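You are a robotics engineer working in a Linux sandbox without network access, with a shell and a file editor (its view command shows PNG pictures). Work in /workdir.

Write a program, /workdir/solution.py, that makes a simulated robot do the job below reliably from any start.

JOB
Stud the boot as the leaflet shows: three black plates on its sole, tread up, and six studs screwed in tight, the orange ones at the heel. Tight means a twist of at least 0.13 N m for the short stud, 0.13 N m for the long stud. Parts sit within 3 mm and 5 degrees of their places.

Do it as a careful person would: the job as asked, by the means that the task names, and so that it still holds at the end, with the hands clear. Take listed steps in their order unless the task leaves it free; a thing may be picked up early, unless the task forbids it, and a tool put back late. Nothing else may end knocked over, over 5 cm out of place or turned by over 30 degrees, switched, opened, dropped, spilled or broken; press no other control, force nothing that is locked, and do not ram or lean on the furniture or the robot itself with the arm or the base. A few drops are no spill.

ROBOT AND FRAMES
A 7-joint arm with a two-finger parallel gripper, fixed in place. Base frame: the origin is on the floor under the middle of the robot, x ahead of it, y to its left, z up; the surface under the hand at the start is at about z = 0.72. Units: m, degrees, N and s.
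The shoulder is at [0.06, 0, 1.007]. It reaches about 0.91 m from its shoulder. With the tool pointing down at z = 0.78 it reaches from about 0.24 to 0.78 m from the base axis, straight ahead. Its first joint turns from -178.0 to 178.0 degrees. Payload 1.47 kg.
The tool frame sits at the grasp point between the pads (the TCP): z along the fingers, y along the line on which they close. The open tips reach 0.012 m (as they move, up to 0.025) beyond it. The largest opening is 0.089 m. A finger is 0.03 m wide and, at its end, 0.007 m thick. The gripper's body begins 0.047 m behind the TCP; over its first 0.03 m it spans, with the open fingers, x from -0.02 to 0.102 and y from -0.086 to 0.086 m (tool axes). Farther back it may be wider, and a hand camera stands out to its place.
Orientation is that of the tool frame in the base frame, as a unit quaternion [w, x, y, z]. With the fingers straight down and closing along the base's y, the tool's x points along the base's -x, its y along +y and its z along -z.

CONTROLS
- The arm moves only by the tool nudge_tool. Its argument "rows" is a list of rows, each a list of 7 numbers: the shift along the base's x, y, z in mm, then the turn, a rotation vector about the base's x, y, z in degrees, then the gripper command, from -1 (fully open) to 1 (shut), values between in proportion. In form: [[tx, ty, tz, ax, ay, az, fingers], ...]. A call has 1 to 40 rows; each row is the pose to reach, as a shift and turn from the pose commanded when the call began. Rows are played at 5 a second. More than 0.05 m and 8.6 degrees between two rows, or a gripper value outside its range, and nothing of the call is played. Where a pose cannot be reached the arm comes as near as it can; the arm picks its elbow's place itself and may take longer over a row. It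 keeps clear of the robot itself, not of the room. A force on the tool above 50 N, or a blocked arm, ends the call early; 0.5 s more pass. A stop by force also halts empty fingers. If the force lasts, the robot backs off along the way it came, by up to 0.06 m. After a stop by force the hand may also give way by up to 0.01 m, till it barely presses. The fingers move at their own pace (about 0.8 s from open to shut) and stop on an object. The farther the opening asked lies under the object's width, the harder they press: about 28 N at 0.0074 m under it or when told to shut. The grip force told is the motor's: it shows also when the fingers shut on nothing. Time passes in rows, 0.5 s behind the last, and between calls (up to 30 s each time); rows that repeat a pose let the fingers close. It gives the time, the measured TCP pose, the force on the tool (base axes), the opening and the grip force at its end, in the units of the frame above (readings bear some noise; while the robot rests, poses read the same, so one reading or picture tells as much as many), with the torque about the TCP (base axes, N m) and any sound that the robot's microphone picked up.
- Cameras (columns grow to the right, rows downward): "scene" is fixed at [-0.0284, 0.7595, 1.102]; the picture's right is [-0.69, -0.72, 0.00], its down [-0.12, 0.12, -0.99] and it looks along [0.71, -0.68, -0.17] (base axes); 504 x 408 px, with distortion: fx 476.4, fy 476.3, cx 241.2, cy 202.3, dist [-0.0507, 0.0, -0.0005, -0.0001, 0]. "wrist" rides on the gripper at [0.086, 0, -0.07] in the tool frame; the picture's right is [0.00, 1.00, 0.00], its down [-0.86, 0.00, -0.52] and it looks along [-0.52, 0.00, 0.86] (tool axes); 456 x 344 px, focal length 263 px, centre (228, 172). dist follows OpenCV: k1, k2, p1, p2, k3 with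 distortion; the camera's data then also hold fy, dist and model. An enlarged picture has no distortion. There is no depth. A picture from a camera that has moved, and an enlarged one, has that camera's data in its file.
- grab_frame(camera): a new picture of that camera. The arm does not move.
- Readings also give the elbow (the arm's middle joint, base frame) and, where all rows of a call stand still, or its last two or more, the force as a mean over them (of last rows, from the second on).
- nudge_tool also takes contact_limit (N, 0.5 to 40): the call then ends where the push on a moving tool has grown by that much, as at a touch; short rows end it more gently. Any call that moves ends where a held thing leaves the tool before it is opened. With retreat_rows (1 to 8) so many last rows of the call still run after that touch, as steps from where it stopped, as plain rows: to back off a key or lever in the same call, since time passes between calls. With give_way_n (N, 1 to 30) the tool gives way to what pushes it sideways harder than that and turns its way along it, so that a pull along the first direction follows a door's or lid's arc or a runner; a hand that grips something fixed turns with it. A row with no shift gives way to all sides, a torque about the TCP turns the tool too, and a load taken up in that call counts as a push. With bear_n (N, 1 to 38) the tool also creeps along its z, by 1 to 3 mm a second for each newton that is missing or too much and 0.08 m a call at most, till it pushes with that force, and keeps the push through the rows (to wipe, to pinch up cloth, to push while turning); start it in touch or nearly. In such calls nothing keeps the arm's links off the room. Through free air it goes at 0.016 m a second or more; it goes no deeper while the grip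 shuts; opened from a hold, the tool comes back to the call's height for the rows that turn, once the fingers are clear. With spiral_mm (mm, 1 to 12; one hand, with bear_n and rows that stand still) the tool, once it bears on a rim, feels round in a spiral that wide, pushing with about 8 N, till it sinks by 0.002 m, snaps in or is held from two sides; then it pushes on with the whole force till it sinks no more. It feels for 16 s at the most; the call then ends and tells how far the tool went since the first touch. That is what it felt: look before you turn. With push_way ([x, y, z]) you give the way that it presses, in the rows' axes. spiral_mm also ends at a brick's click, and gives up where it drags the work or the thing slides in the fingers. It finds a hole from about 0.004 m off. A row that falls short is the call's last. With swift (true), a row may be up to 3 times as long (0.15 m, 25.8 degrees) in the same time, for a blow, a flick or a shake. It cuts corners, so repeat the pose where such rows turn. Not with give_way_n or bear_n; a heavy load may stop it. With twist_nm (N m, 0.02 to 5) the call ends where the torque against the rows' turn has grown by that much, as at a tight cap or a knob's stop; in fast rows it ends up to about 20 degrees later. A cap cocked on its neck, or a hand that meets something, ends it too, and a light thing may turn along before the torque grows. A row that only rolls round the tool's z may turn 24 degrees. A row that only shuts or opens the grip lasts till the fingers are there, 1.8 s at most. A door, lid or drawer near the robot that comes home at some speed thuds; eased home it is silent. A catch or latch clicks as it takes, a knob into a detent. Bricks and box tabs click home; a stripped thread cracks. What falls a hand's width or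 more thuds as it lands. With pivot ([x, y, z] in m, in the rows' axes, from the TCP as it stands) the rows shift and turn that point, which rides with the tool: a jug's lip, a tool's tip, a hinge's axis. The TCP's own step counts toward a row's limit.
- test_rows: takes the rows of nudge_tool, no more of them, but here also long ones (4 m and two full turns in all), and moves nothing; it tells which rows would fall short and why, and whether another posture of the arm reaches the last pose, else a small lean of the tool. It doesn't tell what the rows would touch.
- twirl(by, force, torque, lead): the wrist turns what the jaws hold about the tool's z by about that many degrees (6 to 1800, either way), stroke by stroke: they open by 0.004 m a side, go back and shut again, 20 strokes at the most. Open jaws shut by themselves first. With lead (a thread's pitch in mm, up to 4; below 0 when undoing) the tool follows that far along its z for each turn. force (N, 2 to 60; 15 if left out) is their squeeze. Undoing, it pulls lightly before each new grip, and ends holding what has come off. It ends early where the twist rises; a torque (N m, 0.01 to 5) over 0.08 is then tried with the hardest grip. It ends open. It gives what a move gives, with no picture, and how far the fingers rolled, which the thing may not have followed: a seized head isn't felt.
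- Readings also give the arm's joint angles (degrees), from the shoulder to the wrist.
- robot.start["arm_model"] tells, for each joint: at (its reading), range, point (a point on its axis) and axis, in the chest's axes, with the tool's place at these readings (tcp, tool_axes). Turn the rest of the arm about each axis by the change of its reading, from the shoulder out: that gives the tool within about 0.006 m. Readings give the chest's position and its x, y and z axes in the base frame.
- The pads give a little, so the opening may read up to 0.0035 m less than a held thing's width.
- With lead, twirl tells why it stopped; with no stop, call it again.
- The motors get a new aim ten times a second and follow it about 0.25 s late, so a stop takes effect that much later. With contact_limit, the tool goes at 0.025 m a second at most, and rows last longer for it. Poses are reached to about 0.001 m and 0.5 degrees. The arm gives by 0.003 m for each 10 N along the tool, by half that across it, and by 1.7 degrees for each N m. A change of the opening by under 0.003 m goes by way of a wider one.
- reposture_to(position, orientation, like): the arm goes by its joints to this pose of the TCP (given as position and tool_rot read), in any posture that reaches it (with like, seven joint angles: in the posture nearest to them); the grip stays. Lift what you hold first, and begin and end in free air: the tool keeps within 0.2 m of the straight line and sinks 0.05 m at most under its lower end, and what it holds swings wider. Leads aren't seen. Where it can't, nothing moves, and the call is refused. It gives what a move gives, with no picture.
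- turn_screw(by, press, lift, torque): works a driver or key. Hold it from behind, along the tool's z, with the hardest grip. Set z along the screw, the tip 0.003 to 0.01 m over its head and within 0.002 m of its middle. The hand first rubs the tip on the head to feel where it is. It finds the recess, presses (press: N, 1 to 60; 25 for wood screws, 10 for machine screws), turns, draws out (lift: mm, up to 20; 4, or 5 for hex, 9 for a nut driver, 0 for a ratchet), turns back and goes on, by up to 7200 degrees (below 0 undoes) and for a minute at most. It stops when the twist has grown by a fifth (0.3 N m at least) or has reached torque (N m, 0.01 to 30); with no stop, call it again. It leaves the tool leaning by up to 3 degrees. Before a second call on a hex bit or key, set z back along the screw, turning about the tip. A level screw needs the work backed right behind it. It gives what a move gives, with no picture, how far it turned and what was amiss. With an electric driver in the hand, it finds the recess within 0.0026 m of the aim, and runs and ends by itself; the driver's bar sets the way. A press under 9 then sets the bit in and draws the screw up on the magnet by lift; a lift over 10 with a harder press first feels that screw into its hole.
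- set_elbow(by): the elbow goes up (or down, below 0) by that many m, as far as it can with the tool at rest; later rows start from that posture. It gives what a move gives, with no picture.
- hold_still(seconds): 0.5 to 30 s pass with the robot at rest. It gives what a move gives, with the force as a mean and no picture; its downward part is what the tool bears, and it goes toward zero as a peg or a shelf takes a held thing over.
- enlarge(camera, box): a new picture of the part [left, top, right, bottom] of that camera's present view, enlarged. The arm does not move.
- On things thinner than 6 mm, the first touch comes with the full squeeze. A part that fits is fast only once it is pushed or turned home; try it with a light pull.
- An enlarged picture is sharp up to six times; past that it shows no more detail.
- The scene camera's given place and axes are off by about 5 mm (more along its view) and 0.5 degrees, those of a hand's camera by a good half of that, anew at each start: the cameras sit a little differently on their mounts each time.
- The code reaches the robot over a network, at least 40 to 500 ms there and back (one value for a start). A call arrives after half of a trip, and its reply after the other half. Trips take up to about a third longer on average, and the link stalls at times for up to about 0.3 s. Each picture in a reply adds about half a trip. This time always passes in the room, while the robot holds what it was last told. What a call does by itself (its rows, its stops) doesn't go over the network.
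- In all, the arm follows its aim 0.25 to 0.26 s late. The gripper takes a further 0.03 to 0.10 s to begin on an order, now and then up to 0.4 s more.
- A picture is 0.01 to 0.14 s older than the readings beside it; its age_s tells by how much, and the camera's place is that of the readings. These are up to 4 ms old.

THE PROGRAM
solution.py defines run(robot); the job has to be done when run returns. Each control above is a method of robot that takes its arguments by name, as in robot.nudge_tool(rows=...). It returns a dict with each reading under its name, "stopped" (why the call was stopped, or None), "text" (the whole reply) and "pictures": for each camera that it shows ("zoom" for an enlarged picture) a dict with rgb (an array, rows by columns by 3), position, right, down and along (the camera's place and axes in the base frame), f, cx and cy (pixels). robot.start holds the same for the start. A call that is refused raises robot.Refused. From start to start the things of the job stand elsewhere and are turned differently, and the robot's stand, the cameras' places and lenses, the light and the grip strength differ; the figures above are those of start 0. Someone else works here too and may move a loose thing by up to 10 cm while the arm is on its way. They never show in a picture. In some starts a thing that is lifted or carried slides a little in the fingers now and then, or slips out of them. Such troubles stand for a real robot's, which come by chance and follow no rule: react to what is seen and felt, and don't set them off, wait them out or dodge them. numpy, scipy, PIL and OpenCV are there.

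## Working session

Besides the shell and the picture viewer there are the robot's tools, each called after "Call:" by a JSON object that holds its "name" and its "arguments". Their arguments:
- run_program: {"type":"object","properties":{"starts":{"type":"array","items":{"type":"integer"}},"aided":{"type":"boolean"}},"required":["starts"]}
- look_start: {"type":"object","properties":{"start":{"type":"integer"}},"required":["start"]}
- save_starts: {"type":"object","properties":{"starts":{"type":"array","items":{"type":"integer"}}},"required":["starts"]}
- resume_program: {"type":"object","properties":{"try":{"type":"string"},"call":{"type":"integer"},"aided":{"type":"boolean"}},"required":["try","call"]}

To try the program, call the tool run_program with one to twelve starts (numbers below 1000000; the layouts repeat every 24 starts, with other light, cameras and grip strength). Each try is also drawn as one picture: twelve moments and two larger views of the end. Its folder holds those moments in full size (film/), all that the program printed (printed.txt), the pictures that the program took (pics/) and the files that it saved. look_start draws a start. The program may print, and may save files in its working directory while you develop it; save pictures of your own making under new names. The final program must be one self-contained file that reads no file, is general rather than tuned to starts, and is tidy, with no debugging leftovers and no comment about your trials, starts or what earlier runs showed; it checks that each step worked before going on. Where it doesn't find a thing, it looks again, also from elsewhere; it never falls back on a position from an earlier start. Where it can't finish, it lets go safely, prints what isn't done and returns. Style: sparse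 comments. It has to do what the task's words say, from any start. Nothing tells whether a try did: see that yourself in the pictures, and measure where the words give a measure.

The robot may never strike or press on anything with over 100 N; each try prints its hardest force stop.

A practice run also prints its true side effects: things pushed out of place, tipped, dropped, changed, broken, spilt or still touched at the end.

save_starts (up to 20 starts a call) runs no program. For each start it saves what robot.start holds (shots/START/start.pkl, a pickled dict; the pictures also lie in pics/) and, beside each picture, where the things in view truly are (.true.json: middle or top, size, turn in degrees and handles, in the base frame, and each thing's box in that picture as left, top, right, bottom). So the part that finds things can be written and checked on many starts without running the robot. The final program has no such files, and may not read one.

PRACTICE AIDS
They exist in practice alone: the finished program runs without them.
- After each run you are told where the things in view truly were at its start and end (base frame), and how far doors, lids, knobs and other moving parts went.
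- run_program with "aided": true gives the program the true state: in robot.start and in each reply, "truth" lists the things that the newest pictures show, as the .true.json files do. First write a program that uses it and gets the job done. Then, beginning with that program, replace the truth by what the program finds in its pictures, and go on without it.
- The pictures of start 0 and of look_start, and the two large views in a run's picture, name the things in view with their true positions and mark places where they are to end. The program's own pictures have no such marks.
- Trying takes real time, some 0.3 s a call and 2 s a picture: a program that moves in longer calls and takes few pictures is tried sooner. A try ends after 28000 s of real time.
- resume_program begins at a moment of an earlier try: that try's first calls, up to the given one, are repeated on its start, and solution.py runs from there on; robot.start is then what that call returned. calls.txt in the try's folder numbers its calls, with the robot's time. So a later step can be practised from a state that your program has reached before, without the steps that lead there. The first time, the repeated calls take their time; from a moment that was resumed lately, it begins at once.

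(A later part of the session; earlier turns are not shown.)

Call:
{"name": "run_program", "arguments": {"starts": [84,85,86,87,88,89,90,91,92,93,94,95]}}

```text
start 84: the program ran to its end; ended at 1547 s after 546 calls; force stops 0; side effects: none; picture: runs/024_start84/film.png
truly, at the start (base frame, m): toe plate middle [0.53, 0.36, 0.746], turned -2.0 degrees; heel plate middle [0.61, 0.366, 0.746], turned 3.0 degrees; ball plate middle [0.69, 0.358, 0.746], turned 0.0 degrees; short stud middle [0.465, -0.133, 0.742], turned -136.0 degrees; short stud middle [0.615, -0.05, 0.742], turned 88.0 degrees; short stud middle [0.561, -0.189, 0.739], turned 97.0 degrees; short stud middle [0.709, -0.196, 0.742], turned 85.0 degrees; long stud middle [0.501, -0.187, 0.745], turned -33.0 degrees; long stud middle [0.659, -0.047, 0.74], turned 95.0 degrees
truly, at the end (base frame, m): toe plate middle [0.603, 0.051, 0.902], turned -90.0 degrees; heel plate middle [0.605, 0.222, 0.902], turned -91.0 degrees; ball plate middle [0.605, 0.102, 0.902], turned -90.0 degrees; short stud middle [0.629, 0.102, 0.911], turned -164.0 degrees; short stud middle [0.575, 0.052, 0.911], turned 131.0 degrees; short stud middle [0.631, 0.052, 0.911], turned -49.0 degrees; short stud middle [0.581, 0.102, 0.911], turned 77.0 degrees; long stud middle [0.584, 0.222, 0.913], turned -35.0 degrees; long stud middle [0.627, 0.222, 0.913], turned 140.0 degrees; boot on its last middle [0.605, 0.12, 0.818], turned -90.0 degrees; boot stud work board middle [0.605, 0.12, 0.731], turned -90.0 degrees
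Done: heel plate.
Done: ball plate.
Done: toe plate.
Done: stud 1 of the heel plate, 0.29 N m.
Done: stud 2 of the heel plate, 0.31 N m.
Done: stud 1 of the ball plate, 0.30 N m.
Done: stud 2 of the ball plate, 0.30 N m.
Done: stud 1 of the toe plate, 0.26 N m.
Done: stud 2 of the toe plate, 0.28 N m.

start 85: the program ran to its end; ended at 1864 s after 735 calls; force stops 0; side effects: none; picture: runs/024_start85/film.png
truly, at the start (base frame, m): toe plate middle [0.53, 0.26, 0.746], turned -2.0 degrees; heel plate middle [0.61, 0.265, 0.746], turned 3.0 degrees; ball plate middle [0.69, 0.258, 0.746], turned 0.0 degrees; short stud middle [0.518, -0.212, 0.739], turned -92.0 degrees; short stud middle [0.617, -0.19, 0.748], turned -73.0 degrees; short stud middle [0.672, -0.349, 0.731], turned 34.0 degrees; short stud middle [0.736, -0.332, 0.731], turned -51.0 degrees; long stud middle [0.596, -0.385, 0.729], turned 11.0 degrees; long stud middle [0.804, -0.157, 0.729], turned 100.0 degrees; boot on its last middle [0.605, 0.02, 0.818], turned -90.0 degrees
truly, at the end (base frame, m): toe plate middle [0.603, -0.049, 0.902], turned -90.0 degrees; heel plate middle [0.605, 0.122, 0.902], turned -91.0 degrees; ball plate middle [0.605, 0.002, 0.902], turned -90.0 degrees; short stud middle [0.631, -0.048, 0.911], turned -1.0 degrees; short stud middle [0.581, 0.002, 0.911], turned -55.0 degrees; short stud middle [0.629, 0.002, 0.911], turned 6.0 degrees; short stud middle [0.575, -0.048, 0.911], turned -1.0 degrees; long stud middle [0.627, 0.122, 0.913], turned 131.0 degrees; long stud middle [0.584, 0.122, 0.913], turned 73.0 degrees; boot on its last middle [0.605, 0.02, 0.818], turned -90.0 degrees; boot stud work board middle [0.605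, 0.02, 0.731], turned -90.0 degrees
Done: heel plate.
Done: ball plate.
Done: toe plate.
Done: stud 1 of the heel plate, 0.34 N m.
Done: stud 2 of the heel plate, 0.36 N m.
Done: stud 1 of the ball plate, 0.36 N m.
Done: stud 2 of the ball plate, 0.34 N m.
Done: stud 1 of the toe plate, 0.32 N m.
Done: stud 2 of the toe plate, 0.29 N m.

start 86: the program ran to its end; ended at 2042 s after 659 calls; force stops 0; side effects: none; picture: runs/024_start86/film.png
truly, at the start (base frame, m): toe plate middle [0.53, 0.46, 0.746], turned -2.0 degrees; heel plate middle [0.61, 0.466, 0.746], turned 3.0 degrees; ball plate middle [0.69, 0.458, 0.746], turned 0.0 degrees; short stud middle [0.522, 0.002, 0.742], turned -94.0 degrees; short stud middle [0.647, 0.047, 0.739], turned 169.0 degrees; short stud middle [0.632, -0.155, 0.731], turned 89.0 degrees; short stud middle [0.739, -0.112, 0.742], turned 129.0 degrees; long stud middle [0.562, -0.139, 0.734], turned -139.0 degrees; long stud middle [0.732, 0.012, 0.745], turned -113.0 degrees; boot on its last middle [0.605, 0.22, 0.818], turned -90.0 degrees
truly, at the end (base frame, m): toe plate middle [0.603, 0.151, 0.902], turned 90.0 degrees; heel plate middle [0.606, 0.322, 0.902], turned -91.0 degrees; ball plate middle [0.605, 0.202, 0.902], turned -91.0 degrees; short stud middle [0.629, 0.202, 0.911], turned 95.0 degrees; short stud middle [0.63, 0.151, 0.911], turned 69.0 degrees; short stud middle [0.574, 0.152, 0.911], turned 71.0 degrees; short stud middle [0.581, 0.202, 0.911], turned 147.0 degrees; long stud middle [0.628, 0.322, 0.913], turned -31.0 degrees; long stud middle [0.585, 0.323, 0.913], turned -147.0 degrees; boot on its last middle [0.605, 0.22, 0.818], turned -90.0 degrees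; boot stud work board middle [0.605, 0.22, 0.731], turned -90.0 degrees
Done: heel plate.
Done: ball plate.
Done: toe plate.
Done: stud 1 of the heel plate, 0.32 N m.
Done: stud 2 of the heel plate, 0.29 N m.
Done: stud 1 of the ball plate, 0.27 N m.
Done: stud 2 of the ball plate, 0.28 N m.
Done: stud 1 of the toe plate, 0.28 N m.
Done: stud 2 of the toe plate, 0.27 N m.

start 87: the program ran to its end; ended at 1666 s after 555 calls; force stops 0; side effects: none; picture: runs/024_start87/film.png
truly, at the start (base frame, m): toe plate middle [0.53, 0.21, 0.746], turned -2.0 degrees; heel plate middle [0.61, 0.215, 0.746], turned 3.0 degrees; ball plate middle [0.69, 0.208, 0.746], turned 0.0 degrees; short stud middle [0.498, -0.225, 0.742], turned 157.0 degrees; short stud middle [0.554, -0.208, 0.742], turned -16.0 degrees; short stud middle [0.616, -0.427, 0.729], turned 174.0 degrees; short stud middle [0.65, -0.405, 0.731], turned 29.0 degrees; long stud middle [0.465, -0.268, 0.745], turned -12.0 degrees; long stud middle [0.679, -0.24, 0.75], turned -5.0 degrees; boot on its last middle [0.605, -0.03, 0.818], turned -90.0 degrees
truly, at the end (base frame, m): toe plate middle [0.603, -0.099, 0.902], turned -90.0 degrees; heel plate middle [0.605, 0.072, 0.902], turned -91.0 degrees; ball plate middle [0.605, -0.048, 0.902], turned -91.0 degrees; short stud middle [0.581, -0.048, 0.911], turned -175.0 degrees; short stud middle [0.629, -0.048, 0.911], turned 3.0 degrees; short stud middle [0.574, -0.098, 0.911], turned -121.0 degrees; short stud middle [0.63, -0.099, 0.911], turned -63.0 degrees; long stud middle [0.584, 0.072, 0.913], turned -49.0 degrees; long stud middle [0.627, 0.072, 0.913], turned 9.0 degrees; boot on its last middle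 [0.605, -0.03, 0.818], turned -90.0 degrees; boot stud work board middle [0.605, -0.03, 0.731], turned -90.0 degrees
Done: heel plate.
Done: ball plate.
Done: toe plate.
Done: stud 1 of the heel plate, 0.31 N m.
Done: stud 2 of the heel plate, 0.27 N m.
Done: stud 1 of the ball plate, 0.30 N m.
Done: stud 2 of the ball plate, 0.29 N m.
Done: stud 1 of the toe plate, 0.29 N m.
Done: stud 2 of the toe plate, 0.29 N m.

start 88: the program ran to its end; ended at 1923 s after 600 calls; force stops 0; side effects: none; picture: runs/024_start88/film.png
truly, at the start (base frame, m): toe plate middle [0.53, 0.46, 0.746], turned -2.0 degrees; heel plate middle [0.61, 0.465, 0.746], turned 3.0 degrees; ball plate middle [0.69, 0.458, 0.746], turned 0.0 degrees; short stud middle [0.519, -0.005, 0.742], turned 17.0 degrees; short stud middle [0.621, 0.039, 0.742], turned 156.0 degrees; short stud middle [0.638, -0.09, 0.739], turned 161.0 degrees; short stud middle [0.749, -0.119, 0.742], turned 117.0 degrees; long stud middle [0.549, -0.096, 0.74], turned -165.0 degrees; long stud middle [0.778, 0.049, 0.729], turned 153.0 degrees
truly, at the end (base frame, m): toe plate middle [0.602, 0.151, 0.902], turned 90.0 degrees; heel plate middle [0.605, 0.322, 0.902], turned -91.0 degrees; ball plate middle [0.605, 0.202, 0.902], turned -91.0 degrees; short stud middle [0.629, 0.202, 0.911], turned 22.0 degrees; short stud middle [0.574, 0.152, 0.911], turned -164.0 degrees; short stud middle [0.63, 0.151, 0.911], turned -107.0 degrees; short stud middle [0.581, 0.202, 0.911], turned 143.0 degrees; long stud middle [0.584, 0.322, 0.913], turned -151.0 degrees; long stud middle [0.627, 0.322, 0.913], turned 145.0 degrees; boot on its last middle [0.605, 0.22, 0.818],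 turned -90.0 degrees; boot stud work board middle [0.605, 0.22, 0.731], turned -90.0 degrees
Done: heel plate.
Done: ball plate.
Done: toe plate.
Done: stud 1 of the heel plate, 0.35 N m.
Done: stud 2 of the heel plate, 0.36 N m.
Done: stud 1 of the ball plate, 0.38 N m.
Done: stud 2 of the ball plate, 0.34 N m.
Done: stud 1 of the toe plate, 0.36 N m.
Done: stud 2 of the toe plate, 0.33 N m.

start 89: the program ran to its end; ended at 1648 s after 507 calls; force stops 0; side effects: none; picture: runs/024_start89/film.png
truly, at the start (base frame, m): toe plate middle [0.53, 0.26, 0.746], turned -2.0 degrees; heel plate middle [0.61, 0.265, 0.746], turned 3.0 degrees; ball plate middle [0.69, 0.258, 0.746], turned 0.0 degrees; short stud middle [0.577, -0.154, 0.739], turned -11.0 degrees; short stud middle [0.617, -0.19, 0.748], turned -73.0 degrees; short stud middle [0.617, -0.252, 0.748], turned -56.0 degrees; short stud middle [0.721, -0.269, 0.742], turned -69.0 degrees; long stud middle [0.57, -0.284, 0.745], turned 35.0 degrees; long stud middle [0.747, -0.11, 0.745], turned -64.0 degrees; boot on its last middle [0.605, 0.02, 0.818], turned -90.0 degrees
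truly, at the end (base frame, m): toe plate middle [0.603, -0.049, 0.902], turned -90.0 degrees; heel plate middle [0.605, 0.122, 0.902], turned -91.0 degrees; ball plate middle [0.605, 0.002, 0.902], turned -90.0 degrees; short stud middle [0.63, -0.048, 0.911], turned -177.0 degrees; short stud middle [0.581, 0.002, 0.911], turned -53.0 degrees; short stud middle [0.629, 0.002, 0.911], turned -54.0 degrees; short stud middle [0.574, -0.048, 0.911], turned 4.0 degrees; long stud middle [0.626, 0.122, 0.913], turned 132.0 degrees; long stud middle [0.583, 0.122, 0.913], turned -167.0 degrees; boot on its last middle [0.605, 0.02, 0.818], turned -90.0 degrees; boot stud work board middle [0.605, 0.02, 0.731], turned -90.0 degrees
Done: heel plate.
Done: ball plate.
Done: toe plate.
Done: stud 1 of the heel plate, 0.38 N m.
Done: stud 2 of the heel plate, 0.31 N m.
Done: stud 1 of the ball plate, 0.32 N m.
Done: stud 2 of the ball plate, 0.30 N m.
Done: stud 1 of the toe plate, 0.28 N m.
Done: stud 2 of the toe plate, 0.28 N m.

start 90: the program ran to its end; ended at 1719 s after 616 calls; force stops 0; side effects: none; picture: runs/024_start90/film.png
truly, at the start (base frame, m): toe plate middle [0.53, 0.46, 0.746], turned -2.0 degrees; heel plate middle [0.61, 0.465, 0.746], turned 3.0 degrees; ball plate middle [0.69, 0.458, 0.746], turned 0.0 degrees; short stud middle [0.506, 0.002, 0.742], turned 72.0 degrees; short stud middle [0.616, 0.047, 0.739], turned 99.0 degrees; short stud middle [0.604, -0.146, 0.731], turned -78.0 degrees; short stud middle [0.731, -0.104, 0.742], turned -74.0 degrees; long stud middle [0.551, -0.161, 0.734], turned 168.0 degrees; long stud middle [0.682, 0.039, 0.745], turned 156.0 degrees; boot on its last middle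 [0.605, 0.22, 0.818], turned -90.0 degrees
truly, at the end (base frame, m): toe plate middle [0.602, 0.151, 0.902], turned 90.0 degrees; heel plate middle [0.605, 0.322, 0.902], turned -91.0 degrees; ball plate middle [0.605, 0.202, 0.902], turned -90.0 degrees; short stud middle [0.629, 0.202, 0.911], turned -35.0 degrees; short stud middle [0.574, 0.152, 0.911], turned 138.0 degrees; short stud middle [0.63, 0.151, 0.911], turned 135.0 degrees; short stud middle [0.581, 0.202, 0.911], turned -93.0 degrees; long stud middle [0.626, 0.322, 0.913], turned 28.0 degrees; long stud middle [0.583, 0.322, 0.913], turned -146.0 degrees; boot on its last middle [0.605, 0.22, 0.818], turned -90.0 degrees; boot stud work board middle [0.605, 0.22, 0.731], turned -90.0 degrees
Trouble: the fingers did not close on the short stud
Done: heel plate.
Done: ball plate.
Done: toe plate.
Done: stud 1 of the heel plate, 0.33 N m.
Done: stud 2 of the heel plate, 0.35 N m.
Done: stud 1 of the ball plate, 0.27 N m.
Done: stud 2 of the ball plate, 0.29 N m.
Done: stud 1 of the toe plate, 0.27 N m.
Done: stud 2 of the toe plate, 0.28 N m.

start 91: the program ran to its end; ended at 1598 s after 575 calls; force stops 0; side effects: none; picture: runs/024_start91/film.png
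truly, at the start (base frame, m): toe plate middle [0.53, 0.46, 0.746], turned -2.0 degrees; heel plate middle [0.61, 0.466, 0.746], turned 3.0 degrees; short stud middle [0.555, 0.01, 0.748], turned -90.0 degrees; short stud middle [0.617, 0.044, 0.742], turned -167.0 degrees; short stud middle [0.655, -0.088, 0.739], turned 12.0 degrees; short stud middle [0.777, -0.062, 0.731], turned 35.0 degrees; long stud middle [0.592, -0.13, 0.734], turned -149.0 degrees; long stud middle [0.747, 0.06, 0.745], turned 141.0 degrees
truly, at the end (base frame, m): toe plate middle [0.602, 0.151, 0.902], turned 90.0 degrees; heel plate middle [0.606, 0.322, 0.902], turned -91.0 degrees; ball plate middle [0.605, 0.202, 0.902], turned -90.0 degrees; short stud middle [0.581, 0.202, 0.911], turned -33.0 degrees; short stud middle [0.574, 0.152, 0.911], turned -107.0 degrees; short stud middle [0.63, 0.151, 0.911], turned 74.0 degrees; short stud middle [0.629, 0.202, 0.911], turned 23.0 degrees; long stud middle [0.627, 0.322, 0.913], turned -32.0 degrees; long stud middle [0.584, 0.322, 0.913], turned 151.0 degrees; boot on its last middle [0.605, 0.22, 0.818], turned -90.0 degrees; boot stud work board middle [0.605, 0.22, 0.731], turned -90.0 degrees
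Done: heel plate.
Done: ball plate.
Done: toe plate.
Done: stud 1 of the heel plate, 0.37 N m.
Done: stud 2 of the heel plate, 0.32 N m.
Done: stud 1 of the ball plate, 0.29 N m.
Done: stud 2 of the ball plate, 0.31 N m.
Done: stud 1 of the toe plate, 0.30 N m.
Done: stud 2 of the toe plate, 0.30 N m.

start 92: the program ran to its end; ended at 1657 s after 542 calls; force stops 0; side effects: none; picture: runs/024_start92/film.png
truly, at the start (base frame, m): toe plate middle [0.53, 0.26, 0.746], turned -2.0 degrees; heel plate middle [0.61, 0.265, 0.746], turned 3.0 degrees; ball plate middle [0.69, 0.258, 0.746], turned 0.0 degrees; short stud middle [0.48, -0.206, 0.742], turned 159.0 degrees; short stud middle [0.576, -0.152, 0.739], turned 179.0 degrees; short stud middle [0.588, -0.316, 0.742], turned -58.0 degrees; short stud middle [0.719, -0.227, 0.742], turned 148.0 degrees; long stud middle [0.516, -0.33, 0.734], turned 92.0 degrees; long stud middle [0.692, -0.156, 0.745], turned -54.0 degrees; boot on its last middle [0.605, 0.02, 0.818], turned -90.0 degrees
truly, at the end (base frame, m): toe plate middle [0.603, -0.049, 0.902], turned -90.0 degrees; heel plate middle [0.605, 0.123, 0.902], turned -91.0 degrees; ball plate middle [0.605, 0.002, 0.902], turned -90.0 degrees; short stud middle [0.629, 0.002, 0.911], turned -174.0 degrees; short stud middle [0.63, -0.048, 0.911], turned 0.0 degrees; short stud middle [0.581, 0.002, 0.911], turned -52.0 degrees; short stud middle [0.574, -0.048, 0.911], turned 121.0 degrees; long stud middle [0.627, 0.123, 0.913], turned 132.0 degrees; long stud middle [0.584, 0.123, 0.913], turned 12.0 degrees; boot on its last middle [0.605, 0.02, 0.818], turned -90.0 degrees; boot stud work board middle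 [0.605, 0.02, 0.731], turned -90.0 degrees
Done: heel plate.
Done: ball plate.
Done: toe plate.
Done: stud 1 of the heel plate, 0.33 N m.
Done: stud 2 of the heel plate, 0.34 N m.
Done: stud 1 of the ball plate, 0.29 N m.
Done: stud 2 of the ball plate, 0.31 N m.
Done: stud 1 of the toe plate, 0.31 N m.
Done: stud 2 of the toe plate, 0.29 N m.

start 93: the program ran to its end; ended at 1847 s after 618 calls; force stops 0; side effects: none; picture: runs/024_start93/film.png
truly, at the start (base frame, m): toe plate middle [0.53, 0.26, 0.746], turned -2.0 degrees; heel plate middle [0.61, 0.265, 0.746], turned 3.0 degrees; ball plate middle [0.69, 0.258, 0.746], turned 0.0 degrees; short stud middle [0.448, -0.219, 0.731], turned 43.0 degrees; short stud middle [0.617, -0.19, 0.748], turned -73.0 degrees; short stud middle [0.623, -0.281, 0.742], turned -20.0 degrees; short stud middle [0.649, -0.349, 0.731], turned 89.0 degrees; long stud middle [0.555, -0.309, 0.745], turned 4.0 degrees; long stud middle [0.679, -0.19, 0.75], turned -5.0 degrees; boot on its last middle [0.605, 0.02, 0.818], turned -90.0 degrees; boot stud work board middle [0.605, 0.02, 0.731], turned -90.0 degrees
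truly, at the end (base frame, m): toe plate middle [0.602, -0.049, 0.902], turned -90.0 degrees; heel plate middle [0.605, 0.122, 0.902], turned -91.0 degrees; ball plate middle [0.605, 0.002, 0.902], turned -91.0 degrees; short stud middle [0.63, -0.049, 0.911], turned 58.0 degrees; short stud middle [0.581, 0.002, 0.911], turned -52.0 degrees; short stud middle [0.574, -0.048, 0.911], turned 1.0 degrees; short stud middle [0.629, 0.002, 0.911], turned 65.0 degrees; long stud middle [0.584, 0.123, 0.913], turned 15.0 degrees; long stud middle [0.627, 0.122, 0.913], turned 15.0 degrees; boot on its last middle [0.605, 0.02, 0.818], turned -90.0 degrees; boot stud work board middle [0.605, 0.02, 0.731], turned -90.0 degrees
Trouble: the fingers did not close on the short stud
Done: heel plate.
Done: ball plate.
Done: toe plate.
Done: stud 1 of the heel plate, 0.27 N m.
Done: stud 2 of the heel plate, 0.27 N m.
Done: stud 1 of the ball plate, 0.26 N m.
Done: stud 2 of the ball plate, 0.26 N m.
Done: stud 1 of the toe plate, 0.24 N m.
Done: stud 2 of the toe plate, 0.24 N m.

start 94: the program ran to its end; ended at 1850 s after 622 calls; force stops 0; side effects: none; picture: runs/024_start94/film.png
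truly, at the start (base frame, m): toe plate middle [0.53, 0.26, 0.746], turned -2.0 degrees; heel plate middle [0.61, 0.265, 0.746], turned 3.0 degrees; ball plate middle [0.69, 0.258, 0.746], turned 0.0 degrees; short stud middle [0.541, -0.15, 0.742], turned -83.0 degrees; short stud middle [0.617, -0.19, 0.748], turned -73.0 degrees; short stud middle [0.609, -0.29, 0.742], turned -70.0 degrees; short stud middle [0.689, -0.293, 0.742], turned 63.0 degrees; long stud middle [0.544, -0.297, 0.74], turned 88.0 degrees; long stud middle [0.766, -0.176, 0.734], turned -108.0 degrees; boot on its last middle [0.605, 0.02, 0.818], turned -90.0 degrees
truly, at the end (base frame, m): toe plate middle [0.603, -0.049, 0.902], turned -90.0 degrees; heel plate middle [0.605, 0.122, 0.902], turned -91.0 degrees; ball plate middle [0.605, 0.002, 0.902], turned -91.0 degrees; short stud middle [0.63, -0.048, 0.911], turned 0.0 degrees; short stud middle [0.581, 0.002, 0.911], turned -54.0 degrees; short stud middle [0.574, -0.048, 0.911], turned 0.0 degrees; short stud middle [0.629, 0.002, 0.911], turned 126.0 degrees; long stud middle [0.627, 0.122, 0.913], turned -176.0 degrees; long stud middle [0.584, 0.123, 0.913], turned -106.0 degrees; boot on its last middle [0.605, 0.02, 0.818], turned -90.0 degrees; boot stud work board middle [0.605, 0.02, 0.731], turned -90.0 degrees
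Trouble: the fingers did not close on the long stud
Done: heel plate.
Done: ball plate.
Done: toe plate.
Done: stud 1 of the heel plate, 0.36 N m.
Done: stud 2 of the heel plate, 0.33 N m.
Done: stud 1 of the ball plate, 0.33 N m.
Done: stud 2 of the ball plate, 0.31 N m.
Done: stud 1 of the toe plate, 0.27 N m.
Done: stud 2 of the toe plate, 0.29 N m.

start 95: the program ran to its end; ended at 1612 s after 597 calls; force stops 0; side effects: none; picture: runs/024_start95/film.png
truly, at the start (base frame, m): toe plate middle [0.53, 0.16, 0.746], turned -2.0 degrees; heel plate middle [0.61, 0.165, 0.746], turned 3.0 degrees; ball plate middle [0.69, 0.158, 0.746], turned 0.0 degrees; short stud middle [0.445, -0.309, 0.728], turned -75.0 degrees; short stud middle [0.596, -0.252, 0.739], turned -81.0 degrees; short stud middle [0.594, -0.414, 0.742], turned 40.0 degrees; short stud middle [0.658, -0.393, 0.742], turned 49.0 degrees; long stud middle [0.505, -0.436, 0.734], turned 27.0 degrees; long stud middle [0.668, -0.25, 0.745], turned 115.0 degrees; boot on its last middle [0.605, -0.08, 0.818], turned -90.0 degrees
truly, at the end (base frame, m): toe plate middle [0.603, -0.149, 0.902], turned -90.0 degrees; heel plate middle [0.605, 0.022, 0.902], turned -91.0 degrees; ball plate middle [0.605, -0.098, 0.902], turned -91.0 degrees; short stud middle [0.574, -0.148, 0.911], turned 110.0 degrees; short stud middle [0.63, -0.148, 0.911], turned -10.0 degrees; short stud middle [0.581, -0.098, 0.911], turned 56.0 degrees; short stud middle [0.629, -0.098, 0.911], turned 115.0 degrees; long stud middle [0.584, 0.023, 0.913], turned 63.0 degrees; long stud middle [0.627, 0.022, 0.913], turned -179.0 degrees; boot on its last middle [0.605, -0.08,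 0.818], turned -90.0 degrees; boot stud work board middle [0.605, -0.08, 0.731], turned -90.0 degrees
Done: heel plate.
Done: ball plate.
Done: toe plate.
Done: stud 1 of the heel plate, 0.35 N m.
Done: stud 2 of the heel plate, 0.36 N m.
Done: stud 1 of the ball plate, 0.30 N m.
Done: stud 2 of the ball plate, 0.34 N m.
Done: stud 1 of the toe plate, 0.29 N m.
Done: stud 2 of the toe plate, 0.32 N m.
```

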